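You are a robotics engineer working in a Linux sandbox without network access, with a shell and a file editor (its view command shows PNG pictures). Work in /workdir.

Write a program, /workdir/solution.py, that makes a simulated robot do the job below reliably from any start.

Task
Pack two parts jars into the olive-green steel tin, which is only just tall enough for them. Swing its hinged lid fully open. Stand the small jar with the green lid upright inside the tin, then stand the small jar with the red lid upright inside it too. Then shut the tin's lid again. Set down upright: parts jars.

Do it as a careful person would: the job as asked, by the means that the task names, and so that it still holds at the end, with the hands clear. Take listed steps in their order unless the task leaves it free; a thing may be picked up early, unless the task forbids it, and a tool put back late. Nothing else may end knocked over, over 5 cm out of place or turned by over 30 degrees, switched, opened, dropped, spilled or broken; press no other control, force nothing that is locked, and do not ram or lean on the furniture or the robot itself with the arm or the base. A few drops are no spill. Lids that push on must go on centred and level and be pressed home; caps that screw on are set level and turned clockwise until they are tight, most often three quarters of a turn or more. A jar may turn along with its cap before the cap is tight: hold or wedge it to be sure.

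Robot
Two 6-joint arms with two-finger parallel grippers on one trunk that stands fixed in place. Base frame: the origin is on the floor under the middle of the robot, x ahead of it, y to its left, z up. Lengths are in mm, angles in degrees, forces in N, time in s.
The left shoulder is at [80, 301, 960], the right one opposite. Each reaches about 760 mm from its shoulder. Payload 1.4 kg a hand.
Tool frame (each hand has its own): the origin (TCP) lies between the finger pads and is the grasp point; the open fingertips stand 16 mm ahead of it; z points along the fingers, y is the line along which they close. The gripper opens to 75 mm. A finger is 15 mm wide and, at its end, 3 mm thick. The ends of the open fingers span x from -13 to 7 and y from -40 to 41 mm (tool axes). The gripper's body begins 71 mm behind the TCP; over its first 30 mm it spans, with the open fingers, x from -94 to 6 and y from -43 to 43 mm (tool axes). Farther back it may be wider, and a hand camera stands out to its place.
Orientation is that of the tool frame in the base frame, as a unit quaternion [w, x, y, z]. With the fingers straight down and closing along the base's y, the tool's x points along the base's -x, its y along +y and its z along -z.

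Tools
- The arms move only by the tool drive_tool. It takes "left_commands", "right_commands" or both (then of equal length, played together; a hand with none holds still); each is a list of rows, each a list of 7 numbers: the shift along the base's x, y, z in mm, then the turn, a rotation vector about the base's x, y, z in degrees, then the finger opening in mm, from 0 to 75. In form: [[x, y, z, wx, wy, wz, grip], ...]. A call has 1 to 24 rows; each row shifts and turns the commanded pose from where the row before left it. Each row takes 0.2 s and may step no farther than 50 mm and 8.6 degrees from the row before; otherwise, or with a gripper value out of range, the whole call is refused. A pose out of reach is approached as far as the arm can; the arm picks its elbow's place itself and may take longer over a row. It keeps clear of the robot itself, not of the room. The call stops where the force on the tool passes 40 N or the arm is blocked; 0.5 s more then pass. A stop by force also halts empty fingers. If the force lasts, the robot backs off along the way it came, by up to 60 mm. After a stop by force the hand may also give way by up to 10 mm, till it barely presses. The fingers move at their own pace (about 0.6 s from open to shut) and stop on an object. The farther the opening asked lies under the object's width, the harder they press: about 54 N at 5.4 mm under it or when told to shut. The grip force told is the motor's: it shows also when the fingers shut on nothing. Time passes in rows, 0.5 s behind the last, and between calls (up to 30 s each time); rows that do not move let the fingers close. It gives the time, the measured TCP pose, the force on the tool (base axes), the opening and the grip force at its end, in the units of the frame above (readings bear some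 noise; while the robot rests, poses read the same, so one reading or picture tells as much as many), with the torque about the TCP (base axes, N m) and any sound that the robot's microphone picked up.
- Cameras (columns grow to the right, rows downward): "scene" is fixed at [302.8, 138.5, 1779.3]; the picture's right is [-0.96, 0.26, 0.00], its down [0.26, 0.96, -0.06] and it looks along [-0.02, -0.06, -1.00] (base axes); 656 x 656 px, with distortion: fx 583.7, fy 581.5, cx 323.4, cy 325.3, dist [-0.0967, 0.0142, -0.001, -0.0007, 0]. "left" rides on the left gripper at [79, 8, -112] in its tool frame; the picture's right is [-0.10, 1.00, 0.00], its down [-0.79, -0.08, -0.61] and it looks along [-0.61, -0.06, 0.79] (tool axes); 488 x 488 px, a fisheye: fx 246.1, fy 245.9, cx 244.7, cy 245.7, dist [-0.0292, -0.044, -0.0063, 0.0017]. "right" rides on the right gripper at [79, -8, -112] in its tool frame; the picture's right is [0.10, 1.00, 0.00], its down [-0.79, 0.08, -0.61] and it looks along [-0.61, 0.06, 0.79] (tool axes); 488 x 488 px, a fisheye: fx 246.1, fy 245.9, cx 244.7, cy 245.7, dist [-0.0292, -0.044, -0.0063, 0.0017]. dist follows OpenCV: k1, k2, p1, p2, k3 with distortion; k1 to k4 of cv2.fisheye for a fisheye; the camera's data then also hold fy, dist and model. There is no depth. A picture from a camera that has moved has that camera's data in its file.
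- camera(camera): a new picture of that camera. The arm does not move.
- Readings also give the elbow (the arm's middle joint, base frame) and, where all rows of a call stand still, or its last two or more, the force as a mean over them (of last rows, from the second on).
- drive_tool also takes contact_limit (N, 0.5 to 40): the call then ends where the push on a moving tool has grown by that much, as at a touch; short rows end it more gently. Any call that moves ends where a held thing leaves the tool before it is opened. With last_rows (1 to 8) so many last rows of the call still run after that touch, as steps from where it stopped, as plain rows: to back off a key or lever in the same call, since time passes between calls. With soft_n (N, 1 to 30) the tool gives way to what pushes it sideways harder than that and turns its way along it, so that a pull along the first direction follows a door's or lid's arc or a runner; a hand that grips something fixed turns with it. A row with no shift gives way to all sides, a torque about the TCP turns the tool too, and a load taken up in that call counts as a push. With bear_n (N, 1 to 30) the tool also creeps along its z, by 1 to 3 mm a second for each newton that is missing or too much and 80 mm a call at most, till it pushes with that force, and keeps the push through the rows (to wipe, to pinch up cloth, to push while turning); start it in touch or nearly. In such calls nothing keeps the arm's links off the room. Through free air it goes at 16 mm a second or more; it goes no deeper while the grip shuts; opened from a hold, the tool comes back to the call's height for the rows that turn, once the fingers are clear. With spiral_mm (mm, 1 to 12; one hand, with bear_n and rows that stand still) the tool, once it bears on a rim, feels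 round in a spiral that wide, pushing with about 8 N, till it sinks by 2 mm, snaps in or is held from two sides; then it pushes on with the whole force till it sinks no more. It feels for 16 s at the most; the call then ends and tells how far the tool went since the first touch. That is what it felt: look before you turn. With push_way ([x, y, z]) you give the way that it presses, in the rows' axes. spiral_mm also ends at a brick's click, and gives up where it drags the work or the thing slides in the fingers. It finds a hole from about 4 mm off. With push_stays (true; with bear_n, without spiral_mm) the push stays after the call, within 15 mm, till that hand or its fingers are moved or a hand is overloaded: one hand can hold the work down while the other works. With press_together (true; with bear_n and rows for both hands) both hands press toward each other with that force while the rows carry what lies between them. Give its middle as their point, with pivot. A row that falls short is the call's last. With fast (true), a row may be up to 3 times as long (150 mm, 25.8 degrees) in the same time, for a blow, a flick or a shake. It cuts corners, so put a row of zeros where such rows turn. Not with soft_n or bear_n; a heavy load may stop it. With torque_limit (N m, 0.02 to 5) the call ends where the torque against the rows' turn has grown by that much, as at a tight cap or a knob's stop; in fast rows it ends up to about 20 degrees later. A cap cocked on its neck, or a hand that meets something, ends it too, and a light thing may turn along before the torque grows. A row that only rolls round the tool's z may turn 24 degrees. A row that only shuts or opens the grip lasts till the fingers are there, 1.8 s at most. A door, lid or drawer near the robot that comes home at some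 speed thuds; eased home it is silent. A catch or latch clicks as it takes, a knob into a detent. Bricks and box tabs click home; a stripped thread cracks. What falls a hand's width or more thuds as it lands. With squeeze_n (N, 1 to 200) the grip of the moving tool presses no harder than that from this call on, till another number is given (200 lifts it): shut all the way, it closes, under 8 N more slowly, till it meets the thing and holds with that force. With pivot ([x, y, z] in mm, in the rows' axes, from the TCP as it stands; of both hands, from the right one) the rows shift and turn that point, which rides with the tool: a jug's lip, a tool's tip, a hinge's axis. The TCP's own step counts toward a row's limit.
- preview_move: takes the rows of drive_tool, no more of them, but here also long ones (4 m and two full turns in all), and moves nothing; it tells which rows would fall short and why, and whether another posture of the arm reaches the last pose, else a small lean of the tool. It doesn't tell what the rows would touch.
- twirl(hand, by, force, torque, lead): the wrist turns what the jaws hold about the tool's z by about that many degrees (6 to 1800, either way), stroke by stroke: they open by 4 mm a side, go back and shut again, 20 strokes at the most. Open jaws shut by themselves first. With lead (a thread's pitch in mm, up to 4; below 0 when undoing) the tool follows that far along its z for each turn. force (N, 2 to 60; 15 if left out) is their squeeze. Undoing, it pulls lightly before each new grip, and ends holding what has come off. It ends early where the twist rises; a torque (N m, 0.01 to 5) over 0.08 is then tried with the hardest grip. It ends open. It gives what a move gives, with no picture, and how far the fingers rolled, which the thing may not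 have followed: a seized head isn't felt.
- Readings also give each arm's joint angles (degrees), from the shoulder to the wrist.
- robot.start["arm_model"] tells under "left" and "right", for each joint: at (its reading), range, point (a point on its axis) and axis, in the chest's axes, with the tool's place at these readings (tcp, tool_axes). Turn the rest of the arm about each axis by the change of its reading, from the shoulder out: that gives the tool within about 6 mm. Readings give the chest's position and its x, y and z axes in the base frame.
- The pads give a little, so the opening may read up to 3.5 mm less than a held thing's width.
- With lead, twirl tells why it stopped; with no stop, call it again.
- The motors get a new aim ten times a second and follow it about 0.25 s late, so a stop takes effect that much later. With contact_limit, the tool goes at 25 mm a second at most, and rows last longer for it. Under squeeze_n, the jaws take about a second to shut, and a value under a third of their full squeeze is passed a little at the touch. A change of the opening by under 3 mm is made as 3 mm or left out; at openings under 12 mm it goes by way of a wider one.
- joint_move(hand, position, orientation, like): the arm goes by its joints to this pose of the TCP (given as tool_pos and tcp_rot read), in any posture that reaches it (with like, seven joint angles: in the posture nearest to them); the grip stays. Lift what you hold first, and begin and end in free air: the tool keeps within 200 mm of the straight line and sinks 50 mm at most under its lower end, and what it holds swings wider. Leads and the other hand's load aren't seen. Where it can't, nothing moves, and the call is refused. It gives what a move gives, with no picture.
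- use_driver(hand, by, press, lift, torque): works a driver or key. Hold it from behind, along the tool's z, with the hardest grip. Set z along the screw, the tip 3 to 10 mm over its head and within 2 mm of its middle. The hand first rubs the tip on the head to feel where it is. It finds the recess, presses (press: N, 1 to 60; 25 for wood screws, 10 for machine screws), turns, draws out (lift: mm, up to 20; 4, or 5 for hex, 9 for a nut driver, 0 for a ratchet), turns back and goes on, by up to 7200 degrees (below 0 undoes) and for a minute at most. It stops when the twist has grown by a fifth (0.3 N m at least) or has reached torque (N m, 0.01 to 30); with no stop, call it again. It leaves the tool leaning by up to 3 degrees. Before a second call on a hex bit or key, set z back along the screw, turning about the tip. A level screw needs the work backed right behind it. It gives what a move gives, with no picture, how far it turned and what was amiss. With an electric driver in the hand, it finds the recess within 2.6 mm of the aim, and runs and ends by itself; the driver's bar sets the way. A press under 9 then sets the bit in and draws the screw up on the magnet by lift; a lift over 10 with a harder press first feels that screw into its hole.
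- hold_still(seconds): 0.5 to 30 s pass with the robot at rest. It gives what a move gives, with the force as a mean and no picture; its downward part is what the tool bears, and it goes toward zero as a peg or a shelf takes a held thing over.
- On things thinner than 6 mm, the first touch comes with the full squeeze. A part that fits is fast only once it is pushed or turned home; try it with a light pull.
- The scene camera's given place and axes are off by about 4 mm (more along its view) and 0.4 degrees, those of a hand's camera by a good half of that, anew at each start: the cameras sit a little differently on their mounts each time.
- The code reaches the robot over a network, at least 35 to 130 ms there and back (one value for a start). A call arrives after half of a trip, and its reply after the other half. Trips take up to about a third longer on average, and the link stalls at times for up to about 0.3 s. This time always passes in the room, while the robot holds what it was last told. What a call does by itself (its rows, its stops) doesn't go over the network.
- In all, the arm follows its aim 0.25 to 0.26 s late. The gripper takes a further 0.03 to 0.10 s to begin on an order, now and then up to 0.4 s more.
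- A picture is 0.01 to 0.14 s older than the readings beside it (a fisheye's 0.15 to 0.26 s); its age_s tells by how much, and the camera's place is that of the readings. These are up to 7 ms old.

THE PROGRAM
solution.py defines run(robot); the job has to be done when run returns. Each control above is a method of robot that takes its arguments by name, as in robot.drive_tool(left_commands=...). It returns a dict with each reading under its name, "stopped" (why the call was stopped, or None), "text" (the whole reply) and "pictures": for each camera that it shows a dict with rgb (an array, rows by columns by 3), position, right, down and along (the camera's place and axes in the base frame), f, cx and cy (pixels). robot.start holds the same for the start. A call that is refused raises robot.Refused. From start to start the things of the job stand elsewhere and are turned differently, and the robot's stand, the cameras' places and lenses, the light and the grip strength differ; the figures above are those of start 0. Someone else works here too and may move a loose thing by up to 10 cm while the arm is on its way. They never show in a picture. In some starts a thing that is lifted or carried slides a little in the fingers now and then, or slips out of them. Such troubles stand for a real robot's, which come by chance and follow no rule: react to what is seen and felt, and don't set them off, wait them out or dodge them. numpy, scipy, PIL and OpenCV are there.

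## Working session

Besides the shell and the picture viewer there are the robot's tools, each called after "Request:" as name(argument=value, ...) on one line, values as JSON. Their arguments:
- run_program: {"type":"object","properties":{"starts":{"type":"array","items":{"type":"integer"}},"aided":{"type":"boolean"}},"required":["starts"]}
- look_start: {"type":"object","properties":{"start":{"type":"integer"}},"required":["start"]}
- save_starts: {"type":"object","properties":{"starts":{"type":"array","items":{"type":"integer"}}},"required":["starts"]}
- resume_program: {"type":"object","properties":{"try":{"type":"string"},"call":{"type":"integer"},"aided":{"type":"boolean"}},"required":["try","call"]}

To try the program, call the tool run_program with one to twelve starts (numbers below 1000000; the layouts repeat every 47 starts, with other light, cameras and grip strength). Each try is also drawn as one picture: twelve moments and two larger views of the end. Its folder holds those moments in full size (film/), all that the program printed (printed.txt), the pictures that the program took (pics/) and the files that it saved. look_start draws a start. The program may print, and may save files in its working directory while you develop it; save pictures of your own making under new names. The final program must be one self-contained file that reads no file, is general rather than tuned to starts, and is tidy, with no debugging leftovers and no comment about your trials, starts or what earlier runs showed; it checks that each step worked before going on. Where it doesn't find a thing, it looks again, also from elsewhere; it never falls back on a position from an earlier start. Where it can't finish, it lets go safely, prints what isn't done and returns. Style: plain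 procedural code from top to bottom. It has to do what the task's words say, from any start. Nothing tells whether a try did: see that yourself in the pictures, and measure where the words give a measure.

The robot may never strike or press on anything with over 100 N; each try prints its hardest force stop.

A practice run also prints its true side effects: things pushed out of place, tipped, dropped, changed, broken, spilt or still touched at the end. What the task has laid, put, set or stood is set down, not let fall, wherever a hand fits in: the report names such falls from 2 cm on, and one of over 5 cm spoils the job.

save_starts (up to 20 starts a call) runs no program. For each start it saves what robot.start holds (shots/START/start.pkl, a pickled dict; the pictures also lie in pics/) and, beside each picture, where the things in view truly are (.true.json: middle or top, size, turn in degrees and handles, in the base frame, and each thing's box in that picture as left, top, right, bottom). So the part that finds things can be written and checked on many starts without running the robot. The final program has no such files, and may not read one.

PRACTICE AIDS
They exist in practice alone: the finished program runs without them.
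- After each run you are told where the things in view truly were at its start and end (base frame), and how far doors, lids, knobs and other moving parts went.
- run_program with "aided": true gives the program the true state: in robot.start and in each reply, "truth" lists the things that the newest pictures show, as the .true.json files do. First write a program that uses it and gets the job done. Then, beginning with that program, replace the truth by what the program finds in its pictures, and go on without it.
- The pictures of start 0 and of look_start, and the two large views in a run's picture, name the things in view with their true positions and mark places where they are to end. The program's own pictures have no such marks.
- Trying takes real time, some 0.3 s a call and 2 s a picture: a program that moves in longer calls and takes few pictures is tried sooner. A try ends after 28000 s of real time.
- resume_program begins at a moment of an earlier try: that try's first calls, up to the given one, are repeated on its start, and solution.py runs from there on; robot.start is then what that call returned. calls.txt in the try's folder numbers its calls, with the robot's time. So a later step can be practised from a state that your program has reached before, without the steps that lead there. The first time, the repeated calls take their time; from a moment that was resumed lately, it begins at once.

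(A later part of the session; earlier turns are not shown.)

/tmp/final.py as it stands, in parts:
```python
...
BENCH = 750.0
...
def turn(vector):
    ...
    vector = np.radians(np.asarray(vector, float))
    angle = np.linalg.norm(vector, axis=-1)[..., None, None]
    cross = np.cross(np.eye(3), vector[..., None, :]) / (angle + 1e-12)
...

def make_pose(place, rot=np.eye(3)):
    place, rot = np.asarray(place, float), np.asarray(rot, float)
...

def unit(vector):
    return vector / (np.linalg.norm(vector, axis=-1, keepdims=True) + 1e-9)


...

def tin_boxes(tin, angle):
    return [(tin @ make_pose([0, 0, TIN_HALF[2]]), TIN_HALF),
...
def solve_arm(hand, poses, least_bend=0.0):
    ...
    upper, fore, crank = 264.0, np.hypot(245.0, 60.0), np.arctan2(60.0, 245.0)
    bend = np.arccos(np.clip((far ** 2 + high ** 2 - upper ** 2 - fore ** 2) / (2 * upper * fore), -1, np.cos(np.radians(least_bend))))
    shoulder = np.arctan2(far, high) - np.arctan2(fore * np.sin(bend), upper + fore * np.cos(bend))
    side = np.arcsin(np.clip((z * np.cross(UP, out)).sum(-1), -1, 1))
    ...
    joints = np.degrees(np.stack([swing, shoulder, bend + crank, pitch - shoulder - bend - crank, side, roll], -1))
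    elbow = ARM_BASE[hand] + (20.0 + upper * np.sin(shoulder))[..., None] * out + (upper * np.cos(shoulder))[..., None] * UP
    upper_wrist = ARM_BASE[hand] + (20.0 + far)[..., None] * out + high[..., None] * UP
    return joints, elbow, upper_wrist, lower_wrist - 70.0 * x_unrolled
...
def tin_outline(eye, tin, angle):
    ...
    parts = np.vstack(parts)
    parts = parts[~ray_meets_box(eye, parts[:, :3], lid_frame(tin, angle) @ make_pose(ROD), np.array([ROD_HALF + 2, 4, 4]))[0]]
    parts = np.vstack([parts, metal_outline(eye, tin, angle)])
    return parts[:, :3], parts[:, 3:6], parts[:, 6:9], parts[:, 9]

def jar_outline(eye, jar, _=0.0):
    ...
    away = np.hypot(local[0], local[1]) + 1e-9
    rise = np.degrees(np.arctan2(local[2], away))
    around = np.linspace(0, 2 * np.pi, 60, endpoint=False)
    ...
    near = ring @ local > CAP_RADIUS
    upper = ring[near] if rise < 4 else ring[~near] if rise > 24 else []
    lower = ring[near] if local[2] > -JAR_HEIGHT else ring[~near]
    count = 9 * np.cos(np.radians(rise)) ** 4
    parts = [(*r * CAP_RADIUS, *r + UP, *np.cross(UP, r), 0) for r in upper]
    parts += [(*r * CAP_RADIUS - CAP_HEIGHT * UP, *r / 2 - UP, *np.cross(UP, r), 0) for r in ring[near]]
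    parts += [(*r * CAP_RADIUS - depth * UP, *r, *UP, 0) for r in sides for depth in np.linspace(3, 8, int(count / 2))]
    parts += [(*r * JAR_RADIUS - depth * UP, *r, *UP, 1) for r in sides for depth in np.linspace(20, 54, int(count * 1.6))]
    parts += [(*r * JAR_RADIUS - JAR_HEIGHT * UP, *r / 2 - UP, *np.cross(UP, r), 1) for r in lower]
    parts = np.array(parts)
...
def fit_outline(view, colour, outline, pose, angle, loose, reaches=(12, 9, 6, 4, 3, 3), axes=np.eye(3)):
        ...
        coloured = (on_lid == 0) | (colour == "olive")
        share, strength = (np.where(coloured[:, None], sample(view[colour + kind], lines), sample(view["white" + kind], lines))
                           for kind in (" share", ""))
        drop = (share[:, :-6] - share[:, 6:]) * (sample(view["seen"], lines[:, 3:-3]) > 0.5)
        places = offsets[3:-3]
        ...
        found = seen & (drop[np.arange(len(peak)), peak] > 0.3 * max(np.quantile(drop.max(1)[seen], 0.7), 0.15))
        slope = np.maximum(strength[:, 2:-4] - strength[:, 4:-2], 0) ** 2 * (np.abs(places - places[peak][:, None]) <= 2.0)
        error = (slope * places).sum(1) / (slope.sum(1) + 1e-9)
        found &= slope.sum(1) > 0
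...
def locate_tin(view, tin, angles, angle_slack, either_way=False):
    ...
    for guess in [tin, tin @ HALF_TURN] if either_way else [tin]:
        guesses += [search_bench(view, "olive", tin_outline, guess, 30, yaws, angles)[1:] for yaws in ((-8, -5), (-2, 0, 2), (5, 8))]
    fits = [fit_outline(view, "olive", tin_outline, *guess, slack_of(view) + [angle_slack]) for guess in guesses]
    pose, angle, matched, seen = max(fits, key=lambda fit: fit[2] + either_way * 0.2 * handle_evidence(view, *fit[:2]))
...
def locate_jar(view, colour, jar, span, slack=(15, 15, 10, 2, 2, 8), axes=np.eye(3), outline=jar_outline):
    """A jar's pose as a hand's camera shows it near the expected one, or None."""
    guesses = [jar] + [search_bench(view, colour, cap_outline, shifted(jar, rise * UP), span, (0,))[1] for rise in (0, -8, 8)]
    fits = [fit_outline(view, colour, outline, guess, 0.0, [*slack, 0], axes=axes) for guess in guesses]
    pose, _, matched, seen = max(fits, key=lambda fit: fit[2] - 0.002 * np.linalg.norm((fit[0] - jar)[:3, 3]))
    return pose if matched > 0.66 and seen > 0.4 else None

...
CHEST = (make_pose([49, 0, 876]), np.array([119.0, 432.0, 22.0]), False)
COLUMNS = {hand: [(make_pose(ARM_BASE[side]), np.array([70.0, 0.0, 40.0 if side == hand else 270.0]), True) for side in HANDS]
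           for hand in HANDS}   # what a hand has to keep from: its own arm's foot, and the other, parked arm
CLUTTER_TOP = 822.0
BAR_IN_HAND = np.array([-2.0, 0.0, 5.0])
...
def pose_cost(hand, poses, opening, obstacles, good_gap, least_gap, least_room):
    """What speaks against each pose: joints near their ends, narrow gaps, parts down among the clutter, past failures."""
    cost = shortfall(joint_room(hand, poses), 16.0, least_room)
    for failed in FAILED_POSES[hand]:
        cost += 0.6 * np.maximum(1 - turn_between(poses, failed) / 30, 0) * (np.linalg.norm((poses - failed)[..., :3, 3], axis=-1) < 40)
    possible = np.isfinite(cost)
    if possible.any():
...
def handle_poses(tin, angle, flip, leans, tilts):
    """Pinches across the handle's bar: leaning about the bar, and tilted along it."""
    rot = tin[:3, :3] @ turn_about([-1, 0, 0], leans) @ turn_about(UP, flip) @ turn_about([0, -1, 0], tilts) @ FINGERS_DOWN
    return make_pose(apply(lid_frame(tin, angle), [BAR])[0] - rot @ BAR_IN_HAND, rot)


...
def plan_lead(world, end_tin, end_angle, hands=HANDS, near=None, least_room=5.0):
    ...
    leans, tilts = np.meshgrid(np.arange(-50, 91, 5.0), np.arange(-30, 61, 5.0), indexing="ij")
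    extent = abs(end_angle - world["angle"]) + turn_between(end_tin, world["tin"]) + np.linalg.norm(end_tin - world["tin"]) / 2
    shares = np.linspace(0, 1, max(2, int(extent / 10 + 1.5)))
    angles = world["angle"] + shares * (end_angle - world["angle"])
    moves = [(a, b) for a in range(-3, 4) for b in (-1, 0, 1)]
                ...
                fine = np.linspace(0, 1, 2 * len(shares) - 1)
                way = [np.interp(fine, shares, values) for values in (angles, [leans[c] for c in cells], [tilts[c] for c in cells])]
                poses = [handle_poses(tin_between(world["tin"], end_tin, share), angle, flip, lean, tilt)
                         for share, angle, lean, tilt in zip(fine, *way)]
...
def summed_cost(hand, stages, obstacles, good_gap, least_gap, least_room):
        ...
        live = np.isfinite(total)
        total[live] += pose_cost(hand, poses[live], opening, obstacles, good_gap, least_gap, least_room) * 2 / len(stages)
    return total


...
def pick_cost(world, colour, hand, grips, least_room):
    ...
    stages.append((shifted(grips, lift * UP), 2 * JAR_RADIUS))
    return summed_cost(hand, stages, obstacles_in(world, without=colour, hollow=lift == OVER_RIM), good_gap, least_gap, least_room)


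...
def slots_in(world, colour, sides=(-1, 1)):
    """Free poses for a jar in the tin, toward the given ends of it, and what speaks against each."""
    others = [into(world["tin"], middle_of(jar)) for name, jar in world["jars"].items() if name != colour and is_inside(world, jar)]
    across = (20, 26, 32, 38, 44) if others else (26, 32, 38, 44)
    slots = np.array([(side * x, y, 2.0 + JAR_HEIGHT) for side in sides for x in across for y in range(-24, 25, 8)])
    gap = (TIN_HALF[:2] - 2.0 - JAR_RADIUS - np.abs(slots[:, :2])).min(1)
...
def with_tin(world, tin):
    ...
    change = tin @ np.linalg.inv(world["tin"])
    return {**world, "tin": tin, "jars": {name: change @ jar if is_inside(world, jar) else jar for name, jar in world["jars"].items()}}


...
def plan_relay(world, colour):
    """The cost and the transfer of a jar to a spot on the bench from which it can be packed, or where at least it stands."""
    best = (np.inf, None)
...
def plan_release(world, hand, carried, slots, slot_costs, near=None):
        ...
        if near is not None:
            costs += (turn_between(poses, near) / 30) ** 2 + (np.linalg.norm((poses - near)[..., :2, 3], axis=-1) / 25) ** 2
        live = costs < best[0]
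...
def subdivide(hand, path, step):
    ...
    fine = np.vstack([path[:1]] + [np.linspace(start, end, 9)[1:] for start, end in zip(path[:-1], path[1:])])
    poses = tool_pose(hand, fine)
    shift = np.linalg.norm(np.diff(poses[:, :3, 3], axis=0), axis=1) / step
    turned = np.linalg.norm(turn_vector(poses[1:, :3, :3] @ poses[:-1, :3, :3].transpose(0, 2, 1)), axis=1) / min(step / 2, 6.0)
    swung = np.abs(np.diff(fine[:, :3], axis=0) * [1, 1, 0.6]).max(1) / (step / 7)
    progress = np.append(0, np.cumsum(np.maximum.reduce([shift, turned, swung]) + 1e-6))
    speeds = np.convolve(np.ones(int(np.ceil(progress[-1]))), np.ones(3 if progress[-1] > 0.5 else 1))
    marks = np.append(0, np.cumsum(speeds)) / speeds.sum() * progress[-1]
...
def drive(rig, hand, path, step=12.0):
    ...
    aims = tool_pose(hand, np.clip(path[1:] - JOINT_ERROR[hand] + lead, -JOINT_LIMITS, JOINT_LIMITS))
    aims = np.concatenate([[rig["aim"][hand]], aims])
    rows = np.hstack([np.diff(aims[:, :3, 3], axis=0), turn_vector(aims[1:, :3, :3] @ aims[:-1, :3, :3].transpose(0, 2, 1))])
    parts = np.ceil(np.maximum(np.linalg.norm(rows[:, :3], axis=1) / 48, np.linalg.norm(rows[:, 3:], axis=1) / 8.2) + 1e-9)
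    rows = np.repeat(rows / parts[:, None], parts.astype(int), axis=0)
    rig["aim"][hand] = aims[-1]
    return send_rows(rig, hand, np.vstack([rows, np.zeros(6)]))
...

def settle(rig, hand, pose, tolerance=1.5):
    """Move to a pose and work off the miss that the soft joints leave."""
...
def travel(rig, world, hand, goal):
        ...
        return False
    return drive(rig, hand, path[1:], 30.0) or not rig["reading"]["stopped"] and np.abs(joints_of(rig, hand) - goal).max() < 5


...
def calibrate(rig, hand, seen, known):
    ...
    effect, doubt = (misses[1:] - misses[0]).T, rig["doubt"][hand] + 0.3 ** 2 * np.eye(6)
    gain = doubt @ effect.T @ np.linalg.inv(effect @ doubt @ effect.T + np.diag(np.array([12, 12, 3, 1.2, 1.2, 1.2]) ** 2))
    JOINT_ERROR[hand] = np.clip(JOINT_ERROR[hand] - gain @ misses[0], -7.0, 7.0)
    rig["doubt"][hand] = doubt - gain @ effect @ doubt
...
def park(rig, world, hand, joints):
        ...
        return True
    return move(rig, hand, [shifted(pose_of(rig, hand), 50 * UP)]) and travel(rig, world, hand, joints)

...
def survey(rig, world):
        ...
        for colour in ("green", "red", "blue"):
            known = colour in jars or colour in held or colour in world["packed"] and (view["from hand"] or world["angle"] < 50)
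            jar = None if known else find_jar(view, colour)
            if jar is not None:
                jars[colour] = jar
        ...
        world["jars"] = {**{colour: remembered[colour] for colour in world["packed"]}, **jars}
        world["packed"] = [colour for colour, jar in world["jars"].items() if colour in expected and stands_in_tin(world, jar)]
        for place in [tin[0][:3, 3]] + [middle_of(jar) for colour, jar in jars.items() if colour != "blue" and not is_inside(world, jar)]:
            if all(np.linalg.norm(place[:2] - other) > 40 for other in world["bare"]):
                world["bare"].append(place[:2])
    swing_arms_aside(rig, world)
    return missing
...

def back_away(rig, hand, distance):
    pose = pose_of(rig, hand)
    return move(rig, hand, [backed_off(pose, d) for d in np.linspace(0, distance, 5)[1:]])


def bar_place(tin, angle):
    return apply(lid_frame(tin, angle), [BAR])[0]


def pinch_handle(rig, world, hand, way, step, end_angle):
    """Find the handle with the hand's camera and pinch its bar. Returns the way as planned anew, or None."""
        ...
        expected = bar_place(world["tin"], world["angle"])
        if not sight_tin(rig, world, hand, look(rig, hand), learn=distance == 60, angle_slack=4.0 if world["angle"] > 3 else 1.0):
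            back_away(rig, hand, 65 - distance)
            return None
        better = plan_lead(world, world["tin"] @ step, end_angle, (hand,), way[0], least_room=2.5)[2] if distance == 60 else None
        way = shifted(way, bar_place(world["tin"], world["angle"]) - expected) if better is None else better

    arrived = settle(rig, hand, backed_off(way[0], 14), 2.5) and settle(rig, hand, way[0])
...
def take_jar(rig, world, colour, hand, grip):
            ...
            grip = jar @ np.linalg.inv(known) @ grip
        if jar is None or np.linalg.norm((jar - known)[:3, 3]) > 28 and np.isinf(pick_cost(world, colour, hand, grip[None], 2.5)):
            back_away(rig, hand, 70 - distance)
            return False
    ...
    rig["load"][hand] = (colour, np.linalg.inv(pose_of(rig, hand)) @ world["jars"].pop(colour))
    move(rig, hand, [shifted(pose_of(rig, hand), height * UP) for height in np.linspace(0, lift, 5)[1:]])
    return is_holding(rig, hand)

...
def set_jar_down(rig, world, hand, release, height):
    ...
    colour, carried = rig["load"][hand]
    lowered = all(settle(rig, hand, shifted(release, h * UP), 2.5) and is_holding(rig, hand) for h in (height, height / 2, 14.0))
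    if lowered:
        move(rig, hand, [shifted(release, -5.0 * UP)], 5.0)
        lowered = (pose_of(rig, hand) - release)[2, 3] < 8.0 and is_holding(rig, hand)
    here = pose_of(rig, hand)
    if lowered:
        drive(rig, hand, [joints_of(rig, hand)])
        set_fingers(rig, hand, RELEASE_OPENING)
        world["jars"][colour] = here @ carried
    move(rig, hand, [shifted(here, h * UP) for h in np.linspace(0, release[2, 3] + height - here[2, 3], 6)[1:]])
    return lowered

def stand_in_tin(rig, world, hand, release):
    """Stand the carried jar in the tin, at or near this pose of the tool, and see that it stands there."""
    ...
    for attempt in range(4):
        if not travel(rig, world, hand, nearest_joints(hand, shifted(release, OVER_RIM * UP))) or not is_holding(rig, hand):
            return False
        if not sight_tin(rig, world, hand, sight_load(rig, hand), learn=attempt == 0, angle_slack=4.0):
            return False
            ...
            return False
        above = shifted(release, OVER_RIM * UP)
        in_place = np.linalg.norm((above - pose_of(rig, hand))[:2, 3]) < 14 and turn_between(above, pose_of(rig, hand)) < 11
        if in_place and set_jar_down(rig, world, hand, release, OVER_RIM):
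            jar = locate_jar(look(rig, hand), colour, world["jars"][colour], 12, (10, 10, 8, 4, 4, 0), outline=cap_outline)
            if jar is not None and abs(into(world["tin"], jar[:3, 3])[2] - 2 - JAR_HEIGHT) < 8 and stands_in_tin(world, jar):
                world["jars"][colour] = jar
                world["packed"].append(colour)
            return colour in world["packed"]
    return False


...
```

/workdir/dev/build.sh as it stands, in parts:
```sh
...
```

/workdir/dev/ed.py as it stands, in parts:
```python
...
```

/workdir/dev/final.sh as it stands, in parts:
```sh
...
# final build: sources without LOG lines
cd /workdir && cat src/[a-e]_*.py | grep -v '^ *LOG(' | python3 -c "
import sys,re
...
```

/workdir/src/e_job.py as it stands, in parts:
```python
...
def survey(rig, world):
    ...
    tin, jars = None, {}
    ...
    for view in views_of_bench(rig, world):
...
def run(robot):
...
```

```bash
cd /workdir && rm -rf src_v6 && cp -r src src_v7 && python3 - <<'EOF'
exec(open('/workdir/dev/ed.py').read())
sub(A, """    bend = np.arccos(np.clip((far ** 2 + high ** 2 - upper ** 2 - fore ** 2) / (2 * upper * fore), -1, np.cos(np.radians(least_bend))))
""", """    cosine = (far ** 2 + high ** 2 - upper ** 2 - fore ** 2) / (2 * upper * fore)
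    bend = np.arccos(np.clip(cosine, -1, np.cos(np.radians(least_bend))))
""")
sub(A, """    elbow = ARM_BASE[hand] + (20.0 + upper * np.sin(shoulder))[..., None] * out + (upper * np.cos(shoulder))[..., None] * UP
""", """    elbow = ARM_BASE[hand] + 20.0 * out + upper * (np.sin(shoulder)[..., None] * out + np.cos(shoulder)[..., None] * UP)
""")
sub(A, """def make_pose(place""", """def steps_of(poses):
    \"\"\"The shift and the rotation vector that lead from each pose to the next.\"\"\"
    return np.diff(poses[:, :3, 3], axis=0), turn_vector(poses[1:, :3, :3] @ poses[:-1, :3, :3].transpose(0, 2, 1))


def make_pose(place""")
sub(A, """def unit(vector):
    return vector / (np.linalg.norm(vector, axis=-1, keepdims=True) + 1e-9)
""", """def length(vector):
    return np.linalg.norm(vector, axis=-1)


def unit(vector):
    return vector / (length(vector)[..., None] + 1e-9)
""")
sub(B, """    parts = parts[~ray_meets_box(eye, parts[:, :3], lid_frame(tin, angle) @ make_pose(ROD), np.array([ROD_HALF + 2, 4, 4]))[0]]
    parts = np.vstack([parts, metal_outline(eye, tin, angle)])
""", """    rod = (lid_frame(tin, angle) @ make_pose(ROD), np.array([ROD_HALF + 2, 4, 4]))
    parts = np.vstack([parts[~ray_meets_box(eye, parts[:, :3], *rod)[0]], metal_outline(eye, tin, angle)])
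""")
sub(B, """    parts += [(*r * CAP_RADIUS - depth * UP, *r, *UP, 0) for r in sides for depth in np.linspace(3, 8, int(count / 2))]
    parts += [(*r * JAR_RADIUS - depth * UP, *r, *UP, 1) for r in sides for depth in np.linspace(20, 54, int(count * 1.6))]
""", """    parts += [(*r * CAP_RADIUS - z * UP, *r, *UP, 0) for r in sides for z in np.linspace(3, 8, int(count / 2))]
    parts += [(*r * JAR_RADIUS - z * UP, *r, *UP, 1) for r in sides for z in np.linspace(20, 54, int(count * 1.6))]
""")
sub(B, """        share, strength = (np.where(coloured[:, None], sample(view[colour + kind], lines), sample(view["white" + kind], lines))
                           for kind in (" share", ""))
""", """        share = np.where(coloured[:, None], sample(view[colour + " share"], lines), sample(view["white share"], lines))
        strength = np.where(coloured[:, None], sample(view[colour], lines), sample(view["white"], lines))
""")
sub(B, """        slope = np.maximum(strength[:, 2:-4] - strength[:, 4:-2], 0) ** 2 * (np.abs(places - places[peak][:, None]) <= 2.0)
""", """        near_peak = np.abs(places - places[peak][:, None]) <= 2.0
        slope = np.maximum(strength[:, 2:-4] - strength[:, 4:-2], 0) ** 2 * near_peak
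""")
sub(B, """        guesses += [search_bench(view, "olive", tin_outline, guess, 30, yaws, angles)[1:] for yaws in ((-8, -5), (-2, 0, 2), (5, 8))]
""", """        for yaws in ((-8, -5), (-2, 0, 2), (5, 8)):
            guesses.append(search_bench(view, "olive", tin_outline, guess, 30, yaws, angles)[1:])
""")
sub(B, """    guesses = [jar] + [search_bench(view, colour, cap_outline, shifted(jar, rise * UP), span, (0,))[1] for rise in (0, -8, 8)]
""", """    guesses = [jar]
    for height in (0, -8, 8):
        guesses.append(search_bench(view, colour, cap_outline, shifted(jar, height * UP), span, (0,))[1])
""")
sub(C, """COLUMNS = {hand: [(make_pose(ARM_BASE[side]), np.array([70.0, 0.0, 40.0 if side == hand else 270.0]), True) for side in HANDS]
           for hand in HANDS}   # what a hand has to keep from: its own arm's foot, and the other, parked arm
""", """COLUMNS = {hand: [(make_pose(ARM_BASE[side]), np.array([70.0, 0.0, 40.0 if side == hand else 270.0]), True)
                  for side in HANDS] for hand in HANDS}   # a hand keeps from its arm's foot and the other, parked arm
""")
sub(C, """joints near their ends, narrow gaps, parts down among the clutter, past failures.""", """joints near their ends, narrow gaps, parts down in the clutter, past failures.""")
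sub(C, """        cost += 0.6 * np.maximum(1 - turn_between(poses, failed) / 30, 0) * (np.linalg.norm((poses - failed)[..., :3, 3], axis=-1) < 40)
""", """        cost += 0.6 * np.maximum(1 - turn_between(poses, failed) / 30, 0) * (length((poses - failed)[..., :3, 3]) < 40)
""")
sub(C, """    rot = tin[:3, :3] @ turn_about([-1, 0, 0], leans) @ turn_about(UP, flip) @ turn_about([0, -1, 0], tilts) @ FINGERS_DOWN
    return make_pose(apply(lid_frame(tin, angle), [BAR])[0] - rot @ BAR_IN_HAND, rot)
""", """    leaning = tin[:3, :3] @ turn_about([-1, 0, 0], leans) @ turn_about(UP, flip)
    rot = leaning @ turn_about([0, -1, 0], tilts) @ FINGERS_DOWN
    return make_pose(bar_place(tin, angle) - rot @ BAR_IN_HAND, rot)
""")
sub(E, """def bar_place(tin, angle):
    return apply(lid_frame(tin, angle), [BAR])[0]


""", "")
sub(A, """def tin_boxes(tin, angle):""", """def bar_place(tin, angle):
    return apply(lid_frame(tin, angle), [BAR])[0]


def tin_boxes(tin, angle):""")
sub(C, """    extent = abs(end_angle - world["angle"]) + turn_between(end_tin, world["tin"]) + np.linalg.norm(end_tin - world["tin"]) / 2
""", """    extent = abs(end_angle - world["angle"]) + turn_between(end_tin, world["tin"])
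    extent += length((end_tin - world["tin"])[:3, 3]) / 2
""")
sub(C, """                way = [np.interp(fine, shares, values) for values in (angles, [leans[c] for c in cells], [tilts[c] for c in cells])]
""", """                chosen = (angles, [leans[cell] for cell in cells], [tilts[cell] for cell in cells])
                way = [np.interp(fine, shares, values) for values in chosen]
""")
sub(C, """        total[live] += pose_cost(hand, poses[live], opening, obstacles, good_gap, least_gap, least_room) * 2 / len(stages)
    return total
""", """        total[live] += pose_cost(hand, poses[live], opening, obstacles, good_gap, least_gap, least_room)
    return total * 2 / len(stages)
""")
sub(C, """    return summed_cost(hand, stages, obstacles_in(world, without=colour, hollow=lift == OVER_RIM), good_gap, least_gap, least_room)
""", """    obstacles = obstacles_in(world, without=colour, hollow=lift == OVER_RIM)
    return summed_cost(hand, stages, obstacles, good_gap, least_gap, least_room)
""")
sub(C, """    others = [into(world["tin"], middle_of(jar)) for name, jar in world["jars"].items() if name != colour and is_inside(world, jar)]
""", """    others = [into(world["tin"], middle_of(jar))
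              for name, jar in world["jars"].items() if name != colour and is_inside(world, jar)]
""")
sub(C, """    return {**world, "tin": tin, "jars": {name: change @ jar if is_inside(world, jar) else jar for name, jar in world["jars"].items()}}
""", """    jars = {colour: change @ jar if is_inside(world, jar) else jar for colour, jar in world["jars"].items()}
    return {**world, "tin": tin, "jars": jars}
""")
sub(C, """The cost and the transfer of a jar to a spot on the bench from which it can be packed, or where at least it stands.""",
       """The cost and the transfer of a jar to a spot on the bench from which it can be packed, or where it stands.""")
sub(C, """(np.linalg.norm((poses - near)[..., :2, 3], axis=-1) / 25) ** 2""", """(length((poses - near)[..., :2, 3]) / 25) ** 2""")
sub(D, """    poses = tool_pose(hand, fine)
    shift = np.linalg.norm(np.diff(poses[:, :3, 3], axis=0), axis=1) / step
    turned = np.linalg.norm(turn_vector(poses[1:, :3, :3] @ poses[:-1, :3, :3].transpose(0, 2, 1)), axis=1) / min(step / 2, 6.0)
    swung = np.abs(np.diff(fine[:, :3], axis=0) * [1, 1, 0.6]).max(1) / (step / 7)
    progress = np.append(0, np.cumsum(np.maximum.reduce([shift, turned, swung]) + 1e-6))
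""", """    shifts, turns = steps_of(tool_pose(hand, fine))
    swings = np.abs(np.diff(fine[:, :3], axis=0) * [1, 1, 0.6]).max(1)
    sizes = np.maximum.reduce([length(shifts) / step, length(turns) / min(step / 2, 6.0), swings / (step / 7)])
    progress = np.append(0, np.cumsum(sizes + 1e-6))
""")
sub(D, """    aims = np.concatenate([[rig["aim"][hand]], aims])
    rows = np.hstack([np.diff(aims[:, :3, 3], axis=0), turn_vector(aims[1:, :3, :3] @ aims[:-1, :3, :3].transpose(0, 2, 1))])
    parts = np.ceil(np.maximum(np.linalg.norm(rows[:, :3], axis=1) / 48, np.linalg.norm(rows[:, 3:], axis=1) / 8.2) + 1e-9)
    rows = np.repeat(rows / parts[:, None], parts.astype(int), axis=0)
""", """    shifts, turns = steps_of(np.concatenate([[rig["aim"][hand]], aims]))
    parts = np.ceil(np.maximum(length(shifts) / 48, length(turns) / 8.2) + 1e-9)
    rows = np.repeat(np.hstack([shifts, turns]) / parts[:, None], parts.astype(int), axis=0)
""")
sub(D, """    return drive(rig, hand, path[1:], 30.0) or not rig["reading"]["stopped"] and np.abs(joints_of(rig, hand) - goal).max() < 5
""", """    arrived = drive(rig, hand, path[1:], 30.0)
    return arrived or not rig["reading"]["stopped"] and np.abs(joints_of(rig, hand) - goal).max() < 5
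""")
sub(D, """    gain = doubt @ effect.T @ np.linalg.inv(effect @ doubt @ effect.T + np.diag(np.array([12, 12, 3, 1.2, 1.2, 1.2]) ** 2))
""", """    noise = np.diag(np.array([12, 12, 3, 1.2, 1.2, 1.2]) ** 2)
    gain = doubt @ effect.T @ np.linalg.inv(effect @ doubt @ effect.T + noise)
""")
sub(D, """def settle(rig, hand, pose""", """def rise(rig, hand, height):
    pose = pose_of(rig, hand)
    return move(rig, hand, [shifted(pose, h * UP) for h in np.linspace(0, height, 5)[1:]])


def back_away(rig, hand, distance):
    pose = pose_of(rig, hand)
    return move(rig, hand, [backed_off(pose, d) for d in np.linspace(0, distance, 5)[1:]])


def settle(rig, hand, pose""")
sub(E, """def back_away(rig, hand, distance):
    pose = pose_of(rig, hand)
    return move(rig, hand, [backed_off(pose, d) for d in np.linspace(0, distance, 5)[1:]])


""", "")
sub(E, """    return move(rig, hand, [shifted(pose_of(rig, hand), 50 * UP)]) and travel(""", """    return rise(rig, hand, 50.0) and travel(""")
sub(E, """            known = colour in jars or colour in held or colour in world["packed"] and (view["from hand"] or world["angle"] < 50)
            jar = None if known else find_jar(view, colour)
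""", """            hidden = colour in world["packed"] and (view["from hand"] or world["angle"] < 50)
            jar = None if colour in jars or colour in held or hidden else find_jar(view, colour)
""")
sub(E, """        world["packed"] = [colour for colour, jar in world["jars"].items() if colour in expected and stands_in_tin(world, jar)]
        for place in [tin[0][:3, 3]] + [middle_of(jar) for colour, jar in jars.items() if colour != "blue" and not is_inside(world, jar)]:
""", """        world["packed"] = [colour for colour, jar in world["jars"].items()
                           if colour in expected and stands_in_tin(world, jar)]
        outside = [middle_of(jar) for colour, jar in jars.items() if colour != "blue" and not is_inside(world, jar)]
        for place in [tin[0][:3, 3], *outside]:
""")
sub(E, """        if not sight_tin(rig, world, hand, look(rig, hand), learn=distance == 60, angle_slack=4.0 if world["angle"] > 3 else 1.0):
            back_away(rig, hand, 65 - distance)
            return None
        better = plan_lead(world, world["tin"] @ step, end_angle, (hand,), way[0], least_room=2.5)[2] if distance == 60 else None
        way = shifted(way, bar_place(world["tin"], world["angle"]) - expected) if better is None else better
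""", """        angle_slack = 4.0 if world["angle"] > 3 else 1.0
        if not sight_tin(rig, world, hand, look(rig, hand), distance == 60, angle_slack):
            back_away(rig, hand, 65 - distance)
            return None
        better = plan_lead(world, world["tin"] @ step, end_angle, (hand,), way[0], 2.5)[2] if distance == 60 else None
        way = shifted(way, bar_place(world["tin"], world["angle"]) - expected) if better is None else better
""")
sub(E, """        if jar is None or np.linalg.norm((jar - known)[:3, 3]) > 28 and np.isinf(pick_cost(world, colour, hand, grip[None], 2.5)):
""", """        moved = jar is not None and length((jar - known)[:3, 3]) > 28
        if jar is None or moved and np.isinf(pick_cost(world, colour, hand, grip[None], 2.5)):
""")
sub(E, """    move(rig, hand, [shifted(pose_of(rig, hand), height * UP) for height in np.linspace(0, lift, 5)[1:]])
""", """    rise(rig, hand, lift)
""")
sub(E, """    lowered = all(settle(rig, hand, shifted(release, h * UP), 2.5) and is_holding(rig, hand) for h in (height, height / 2, 14.0))
""", """    stages = [shifted(release, h * UP) for h in (height, height / 2, 14.0)]
    lowered = all(settle(rig, hand, stage, 2.5) and is_holding(rig, hand) for stage in stages)
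""")
sub(E, """        if not travel(rig, world, hand, nearest_joints(hand, shifted(release, OVER_RIM * UP))) or not is_holding(rig, hand):
            return False
""", """        arrived = travel(rig, world, hand, nearest_joints(hand, shifted(release, OVER_RIM * UP)))
        if not arrived or not is_holding(rig, hand):
            return False
""")
sub(E, """        above = shifted(release, OVER_RIM * UP)
        in_place = np.linalg.norm((above - pose_of(rig, hand))[:2, 3]) < 14 and turn_between(above, pose_of(rig, hand)) < 11
        if in_place and set_jar_down(rig, world, hand, release, OVER_RIM):
            jar = locate_jar(look(rig, hand), colour, world["jars"][colour], 12, (10, 10, 8, 4, 4, 0), outline=cap_outline)
            if jar is not None and abs(into(world["tin"], jar[:3, 3])[2] - 2 - JAR_HEIGHT) < 8 and stands_in_tin(world, jar):
                world["jars"][colour] = jar
                world["packed"].append(colour)
            return colour in world["packed"]
    return False
""", """        here = pose_of(rig, hand)
        in_place = length((release - here)[:2, 3]) < 14 and turn_between(release, here) < 11
        if in_place and set_jar_down(rig, world, hand, release, OVER_RIM):
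            return confirm_packed(rig, world, hand, colour)
    return False
""")
sub(E, """def stand_in_tin(rig, world, hand, release):""", """def confirm_packed(rig, world, hand, colour):
    \"\"\"Count the jar as packed if the hand's camera shows it upright on the tin's floor.\"\"\"
    jar = locate_jar(look(rig, hand), colour, world["jars"][colour], 12, (10, 10, 8, 4, 4, 0), outline=cap_outline)
    if jar is None or abs(into(world["tin"], jar[:3, 3])[2] - 2 - JAR_HEIGHT) > 8 or not stands_in_tin(world, jar):
        return False
    world["jars"][colour] = jar
    world["packed"].append(colour)
    return True


def stand_in_tin(rig, world, hand, release):""")
sub(E, """        here = pose_of(rig, hand)
        move(rig, hand, [shifted(here, height * UP) for height in np.linspace(0, max(BENCH + 150 - here[2, 3], 0), 5)[1:]])
""", """        rise(rig, hand, max(BENCH + 150 - pose_of(rig, hand)[2, 3], 0))
""")
import re
for f in (A,B,C,D,E):
    s=open(f).read()
    # use the length helper throughout
    out=[];i=0
    while True:
        j=s.find('np.linalg.norm(',i)
        if j<0: out.append(s[i:]);break
        k=j+len('np.linalg.norm(');d=1;m=k
        while d: 
            d+={'(':1,')':-1}.get(s[m],0); m+=1
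        arg=s[k:m-1]
        line=s[s.rfind('\n',0,j)+1:s.find('\n',j)]
        if line.strip()=='return np.linalg.norm(vector, axis=-1)': out.append(s[i:m]); i=m; continue
        a=re.sub(r', axis=-?1$','',arg)
        out.append(s[i:j]+'length('+a+')'); i=m
        print(f[-14:],a[:70], '|', arg[len(a):])
    open(f,'w').write(''.join(out))
EOF
dev/final.sh /tmp/final.py; awk 'length>120' /tmp/final.py; python3 dev/lint.py /tmp/final.py
```

```text
unused top: []
jar_outline shadows {'rise'}
send_rows UNDEFINED {'options'}Traceback (most recent call last):
  File "<stdin>", line 222, in <module>
FileNotFoundError: [Errno 2] No such file or directory: 'a_geometry.py'
```

```bash
cd /workdir && cat dev/ed.py && python3 - <<'EOF'
exec(open('/workdir/dev/ed.py').read())
import re,glob
sub(B,"    rise = np.degrees(np.arctan2(local[2], away))","    elevation = np.degrees(np.arctan2(local[2], away))")
sub(B,"ring[near] if rise < 4 else ring[~near] if rise > 24 else []","ring[near] if elevation < 4 else ring[~near] if elevation > 24 else []")
sub(B,"np.cos(np.radians(rise))","np.cos(np.radians(elevation))")
for f in sorted(glob.glob('src/[a-e]_*.py')):
    s=open(f).read()
    out=[];i=0
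    while True:
        j=s.find('np.linalg.norm(',i)
        if j<0: out.append(s[i:]);break
        k=j+len('np.linalg.norm(');d=1;m=k
        while d: 
            d+={'(':1,')':-1}.get(s[m],0); m+=1
        arg=s[k:m-1]
        line=s[s.rfind('\n',0,j)+1:s.find('\n',j)]
        if line.strip()=='return np.linalg.norm(vector, axis=-1)': out.append(s[i:m]); i=m; continue
        a=re.sub(r', axis=-?1$','',arg)
        out.append(s[i:j]+'length('+a+')'); i=m
        print(f[4:5],a[:70], '|', arg[len(a):])
    open(f,'w').write(''.join(out))
EOF
dev/final.sh /tmp/final.py; awk 'length>120' /tmp/final.py; python3 dev/lint.py /tmp/final.py
```

```text
def sub(f,a,b,n=1):
    s=open('/workdir/src/'+f).read() if '/' not in f else open(f).read()
    assert s.count(a)>=1,(f,a)
    assert n==0 or s.count(a)==1,('several',f,a)
    open('/workdir/src/'+f if '/' not in f else f,'w').write(s.replace(a,b))
A,B,C,D,E='a_geometry.py','b_vision.py','c_planning.py','d_motion.py','e_job.py'
a vector | , axis=-1
b centres - view["position"] | , axis=1
b across | , axis=1
b edges - eye | , axis=1
b np.cross(parts[:, 6:9], unit(parts[:, :3] - local)) | , axis=1
b guess[:3, 3] - view["position"] | 
b points - view["position"] | , axis=-1
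b WORK_AREA - WORK_AREA[cell] | , axis=-1
b (fit[0] - jar)[:3, 3] | 
c centres[0] - poses[possible][0, :3, 3] | , axis=1
c (slots - other)[:, :2] | , axis=1
d (read_pose(rig, hand) - before)[:3, 3] | 
d (pose_of(rig, hand) - tool_pose(hand, goal))[:3, 3] | 
d (pose_of(rig, hand) - tool_pose(hand, goal))[:3, 3] | 
d steps * [7, 7, 5, 4, 3, 1.5] | , axis=-1
e np.cross(ways[:, None], centres - eye) | , axis=-1
e place[:2] - other | 
e (tin - world["tin"])[:3, 3] | 
e (world["tin"] - home)[:2, 3] | 
unused top: []
send_rows UNDEFINED {'options'}
```

```bash
cd /workdir && dev/build.sh && (timeout 550 python3 dev/mock.py "[1,2,7]" - none 2>&1 | tail -4) & cd /workdir; sleep 2; timeout 550 python3 dev/mock.py 10 15 both 2>&1 | tail -8; wait; python3 dev/pick.py 0 1 4 8 10 11 12 13 15 16 18 19
```

```text
    with cl.redirect_stdout(out): run(M)
                                  ~~~^^^
  File "<string>", line 362, in run
  File "<string>", line 297, in pack_next_jar
  File "<string>", line 310, in plan_packing
  File "<string>", line 272, in plan_transfer
KeyError: 'red'
14 14 ok  t194 cpu12 p2 g3 move green [ 25. -73.] @40 lid97; drop red h39 in up @114  
1 1 ok  t202 cpu42 p4 g2   
2 2 ok  t225 cpu69 p4 g2   
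7 7 ok  t203 cpu37 p4 g2   
[677176, 103072, 738374, 591080, 783453, 697303, 461364, 936394, 600158, 170438, 813776, 414230]
```

```bash
cd /workdir && timeout 550 python3 dev/mock.py 10 14 both 2>&1 | grep -v "^  \|^Trace" | tail; sed -n 1,200p dev/mock.py | grep -n "def \|exec\|src" | head -40
```

```text
10 10 ok  t228 cpu10 p2 g4 drop red h141 out lying @99; move red [ 57. -13.] @149 lid98  
11 11 ok  t182 cpu10 p2 g3 move green [ -3. -44.] @37 lid98; drop green h2 in up @65; HIT -22 @66  
12 12 ok  t183 cpu9 p3 g2 move tin [-30. -13.] @120 lid97  
13 13 BAD t116 cpu7 p1 g2 drop red h217 out up @111 [('green', 99)] CRASH Traceback (most recent call last):
KeyError: 'red'
3:exec(open('/workdir/dev/vt.py').read())
5:def LOG(*a):
8:for _n in ('c_planning','d_motion','e_job'): exec(open(f'/workdir/src/{_n}.py').read())
11:    def __init__(s,seed,mode):
25:    def reading(s,stopped=None,text=''):
31:    def true(s,h): return tool_pose(h,solve_arm(h,s.pose[h])[0]+s.err[h])
32:    def world(s): return {'tin':s.tin,'angle':s.angle,'jars':s.jars}
33:    def set_tin(s,tin): w=with_tin(s.world(),tin); s.tin=tin; s.jars=w['jars']
34:    def disturb(s,hand,goal):
51:    def land(s,c,jar,dropped):
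63:    def follow_bar(s,hand):
71:    def drive_tool(s,left_commands=None,right_commands=None,**k):
108:    def joint_move(s,hand,position,orientation,like): s.aim[hand]=s.pose[hand].copy(); s.t+=.7; return s.reading()
109:def noisy(p,a,b): return make_pose(p[:3,3]+M.rnd.normal(0,a,3)*[1,1,0],turn_about(UP,M.rnd.normal(0,b))@p[:3,:3])
110:def look(rig,camera):
112:def masked(v,*a): return v
113:def find_tin(view,angles,last=None): return (noisy(M.tin,2,.5),M.angle+M.rnd.normal(0,.7)) if min(abs(M.angle-a) for a in angles)<16 else None
114:def find_jar(view,c):
117:def locate_tin(view,tin,angles,slack,either_way=False):
120:def locate_jar(view,c,jar,span,*a,**k):
```

```bash
cd /workdir && timeout 550 python3 dev/mock.py "[13]" - both v 2>&1 | grep -v "travel\|locate_\|calibrate" | cut -c1-170 | tail -32 | head -14; sed -n 71,135p dev/mock.py | cut -c1-220
```

```text
    28.2 look right
    33.3 led True 5.8 [-0.9  1.   1.3]
    36.5 look right
    42.9 look scene
    42.9 survey [] (array([455.3, 117.8]), np.float64(-158.01132528036422), 98.55616949001963) {'green': array([543.8, -34.8, 808. ]), 'red': array([306.5, 206.3, 808. ])
    42.9 NOTE transfer green right 0.5 stand_in_tin 30.0
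    47.8 look right
    50.6 look right
    58.0 grip True 44.5 0.0 [ 0.4 -1.3 -0.5]
    64.0 look right
    64.0 release 0.4
    71.2 lowered True 44.5 [-0.3  1.4 -3.5] [0, 0, 0]
    75.7 look right
    82.5 look scene
    def drive_tool(s,left_commands=None,right_commands=None,**k):
        hand='left' if left_commands else 'right'; rows=np.array(left_commands or right_commands); s.calls+=1
        assert np.isfinite(rows).all() and 1<=len(rows)<=24
        if np.linalg.norm(rows[:,:3],axis=1).max()>50 or np.linalg.norm(rows[:,3:6],axis=1).max()>8.6: s.events.append('REFUSED'); raise s.Refused()
        if np.linalg.norm(rows[:,:3].sum(0))>150 and s.move_at>0 and s.aim[hand][2,3]+rows[:,2].sum()<990:
            s.move_at-=1
            if s.move_at==0 and not s.disturb(hand,s.aim[hand][:3,3]+rows[:,:3].sum(0)): s.move_at=1
        for r in rows:
            s.t+=.2; s.aim[hand]=make_pose(s.aim[hand][:3,3]+r[:3],turn(r[3:6])@s.aim[hand][:3,:3])
            j=solve_arm(hand,s.aim[hand])[0]; jn=solve_arm(hand,s.pose[hand])[0]
            j=jn+np.sign(j-jn)*np.maximum(np.abs(j-jn)-JOINT_LAG*.9,0)
            s.pose[hand]=tool_pose(hand,np.clip(j,-JOINT_LIMITS-2,JOINT_LIMITS+2)); P=s.true(hand); H=s.hold[hand]
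            if H is None and r[6]==0 and s.width[hand]>0:
                if np.linalg.norm((into(P,bar_place(s.tin,s.angle))-BAR_IN_HAND))<10: s.hold[hand]=['bar',None,apply(P,[BAR_IN_HAND])[0]]; s.width[hand]=5.8; s.pinches+=1
                else:
                    s.width[hand]=0.
                    for c,jar in list(s.jars.items()):
                        l=into(jar,apply(P,[JAR_IN_HAND])[0])
                        if np.hypot(*l[:2])<14 and -50<l[2]<2: s.hold[hand]=[c,make_pose(s.rnd.normal(0,1,3),turn(s.rnd.normal(0,[.7,2,0])))@np.linalg.inv(P)@s.jars.pop(c)]; s.grips+=1; s.width[hand]=44.5
            elif r[6]>0:
                if H and H[0]!='bar': s.land(H[0],P@H[1],False)
                if H and H[0]=='bar' and s.angle<70: s.angle=0.
                if H and H[0]=='bar' and s.angle>90: s.angle=min(s.angle,s.rnd.uniform(96.5,100)); s.set_tin(s.tin@make_pose([s.rnd.normal(0,2),s.rnd.uniform(1,11),0],turn_about(UP,s.rnd.normal(0,2))))
                s.hold[hand]=None; s.width[hand]=r[6]
            H=s.hold[hand]
            if H and H[0]=='bar': s.follow_bar(hand)
            else:
                c,rad=body_balls(hand,P,s.width[hand])
                if H: jc,jr=jar_balls(P@H[1]); c,rad=np.vstack([c,jc]),np.append(rad,jr)
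                g=float(gaps(c,rad,obstacles_in(s.world(),hollow=True,handle=False)))
                if g<-4 and g<s.worst-3: s.events.append(f'HIT {g:.0f} @{s.t:.0f}')
                s.worst=min(s.worst,g)
            if H and H[0]==s.drop[0]:
                s.drop[1]-=1
                if s.drop[1]<0: s.drop[0]=None; s.hold[hand]=None; s.width[hand]=0.; s.land(H[0],P@H[1],True); return s.reading('the held thing left the tool')
        s.t+=.5
        return s.reading()
    def joint_move(s,hand,position,orientation,like): s.aim[hand]=s.pose[hand].copy(); s.t+=.7; return s.reading()
def noisy(p,a,b): return make_pose(p[:3,3]+M.rnd.normal(0,a,3)*[1,1,0],turn_about(UP,M.rnd.normal(0,b))@p[:3,:3])
def look(rig,camera):
    LOG('look',camera); v={'from hand':camera in HANDS,'cam':camera,'C':pose_of(rig,camera)@np.linalg.inv(M.true(camera)) if camera in HANDS else np.eye(4)}; return {**v,'bare':v}
def masked(v,*a): return v
def find_tin(view,angles,last=None): return (noisy(M.tin,2,.5),M.angle+M.rnd.normal(0,.7)) if min(abs(M.angle-a) for a in angles)<16 else None
def find_jar(view,c):
    j=M.jars.get(c)
    return None if j is None or (is_inside(M.world(),j) and M.angle<50) or (c=='blue' and not is_upright(j)) else noisy(j,2,0)
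def locate_tin(view,tin,angles,slack,either_way=False):
    T=view['C']@M.tin; ok=np.abs((T-tin)[:2,3]).max()<40 and turn_between(T,tin)<14 and min(abs(M.angle-a) for a in angles)<8
    LOG('locate_tin',ok,(M.tin-tin)[:2,3],M.angle); return (noisy(T,.7,.3),M.angle+M.rnd.normal(0,.3)) if ok else None
def locate_jar(view,c,jar,span,*a,**k):
    H=M.hold[view['cam']]; j=M.true(view['cam'])@H[1] if H and H[0]==c else M.jars.get(c); j=None if j is None else view['C']@j
    ok=j is not None and np.abs((j-jar)[:3,3]).max()<span+8 and j[:3,2]@jar[:3,2]>.93
    LOG('locate_jar',ok)
    if not ok: return None
    ax=np.cross(jar[:3,2],j[:3,2]); return noisy(make_pose(j[:3,3],turn(np.degrees(ax))@jar[:3,:3]),.5,0)
for seed in (eval(sys.argv[1]) if sys.argv[2]=='-' else range(int(sys.argv[1]),int(sys.argv[2]))):
    for h in HANDS: JOINT_ERROR[h]=np.zeros(6); FAILED_POSES[h]=[]
    try: M=Mock(seed,sys.argv[3])
    except IndexError: continue
    if 'green' not in M.jars or 'red' not in M.jars: continue
    out=io.StringIO(); t0=time.process_time()
    try:
        with cl.redirect_stdout(out): run(M)
    except Exception: out.write('CRASH '+traceback.format_exc()[-600:])
    w=M.world(); good=all(c in M.jars and stands_in_tin(w,M.jars[c]) for c in('green','red')) and M.angle<2 and np.linalg.norm((M.tin-M.home)[:2,3])<45 and turn_between(M.tin,M.home)<28
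```

```bash
cd /workdir && timeout 550 python3 dev/mock.py "[13]" - both v 2>&1 | grep -v "calibrate" | sed 's/np.float64//g; s/array//g' | cut -c1-230 | grep -A22 "82.5 look scene"
```

```text
    82.5 look scene
    82.5 survey [] (([454.1, 120.2]), (-158.57958329030913), 98.6004053152467) {'green': ([414.8, 110. , 810. ]), 'red': ([305.5, 202.6, 808. ]), 'blue': ([637.3, -99.2, 808. ])} ['green']
    82.5 NOTE transfer red left 0.1 stand_in_tin 15.0
    89.1 look left
    89.1 locate_jar True
    92.1 look left
    92.1 locate_jar True
    99.5 grip True 44.5 0.0 [ 0.   0.1 -0.3]
    107.6 look left
    107.6 locate_jar True
    107.6 locate_tin True [-0.6 -3.1] 98.8
    110.8 STOPPED the held thing left the tool 
    115.5 look scene
    115.5 survey [] (([454.3, 121.1]), (-157.43077251684957), 98.81481929004961) {'green': ([418.8, 113.9, 810. ]), 'blue': ([637.6, -98.9, 808. ])} ['green']
13 13 BAD t116 cpu7 p1 g2 drop red h217 out up @111 [('green', 99)] CRASH Traceback (most recent call last):
  File "/workdir/dev/mock.py", line 133, in <module>
    with cl.redirect_stdout(out): run(M)
                                  ~~~^^^
  File "<string>", line 362, in run
  File "<string>", line 297, in pack_next_jar
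  File "<string>", line 310, in plan_packing
  File "<string>", line 272, in plan_transfer
KeyError: 'red'
```

```bash
cd /workdir && python3 - <<'EOF'
exec(open('/workdir/dev/ed.py').read())
sub(E, """    held = [rig["load"][hand][0] for hand in HANDS if is_holding(rig, hand)]
    for view in views_of_bench(rig, world):
""", """    for view in views_of_bench(rig, world):
        held = [rig["load"][hand][0] for hand in HANDS if is_holding(rig, hand)]
""")
sub(E, """            deal_with_load(rig, world, loaded[0], carries < 3 and not missing)
""", """            deal_with_load(rig, world, loaded[0], carries < 3 and not missing)
        elif any(colour not in world["jars"] for colour in loose_jars(world)):
            continue    # it has slipped out since the last picture
""")
EOF
dev/build.sh; sed -n 11,24p dev/mock.py | cut -c1-260; (python3 dev/mock.py 200 300 both > /tmp/m1.txt 2>&1 &) ; (python3 dev/mock.py 300 400 drop > /tmp/m2.txt 2>&1 &); timeout 300 python3 dev/mock.py "[13]" - both | tail -3
```

```text
    def __init__(s,seed,mode):
        s.rnd=np.random.default_rng(seed); s.t=0.; s.events=[]; s.calls=0; s.mode=mode
        st,th=shot(seed%40); s.tin,s.angle=true_tin(list(th.values())); s.angle=0.; s.home=s.tin.copy()
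        s.jars={}
        for c,n in (('green','M5 parts jar'),('red','M3 parts jar'),('blue','M2 parts jar')):
            t=th.get(n) or th.get(c+' jar lid')
            if t: s.jars[c]=make_pose([*t['centre'][:2],808])
        s.others=[np.array(t['centre'][:2]) for n,t in th.items() if 'centre' in t and not any(k in n for k in('jar','tin'))]
        s.aim={h:rpose(st,h) for h in HANDS}; s.pose={h:tool_pose(h,solve_arm(h,s.aim[h])[0]) for h in HANDS}
        s.width={h:75. for h in HANDS}; s.hold={h:None for h in HANDS}
        s.start={**s.reading(),'pictures':st['pictures']}
        s.move_at=s.rnd.integers(1,9) if mode in('move','both') else -1   # n-th long approach
        s.drop=[str(s.rnd.choice(['green','red'])),int(s.rnd.integers(3,70))] if mode in('drop','both') else [None,0]
        s.err={h:s.rnd.normal(0,[.7,.4,.3,1.7,1.7,2.2]) for h in HANDS}; s.grips=s.pinches=0; s.worst=99; s.maxangle=0; s.order=[]
13 13 ok  t201 cpu12 p2 g3 drop red h217 out up @111; move tin [-46. -11.] @156 lid99  
```

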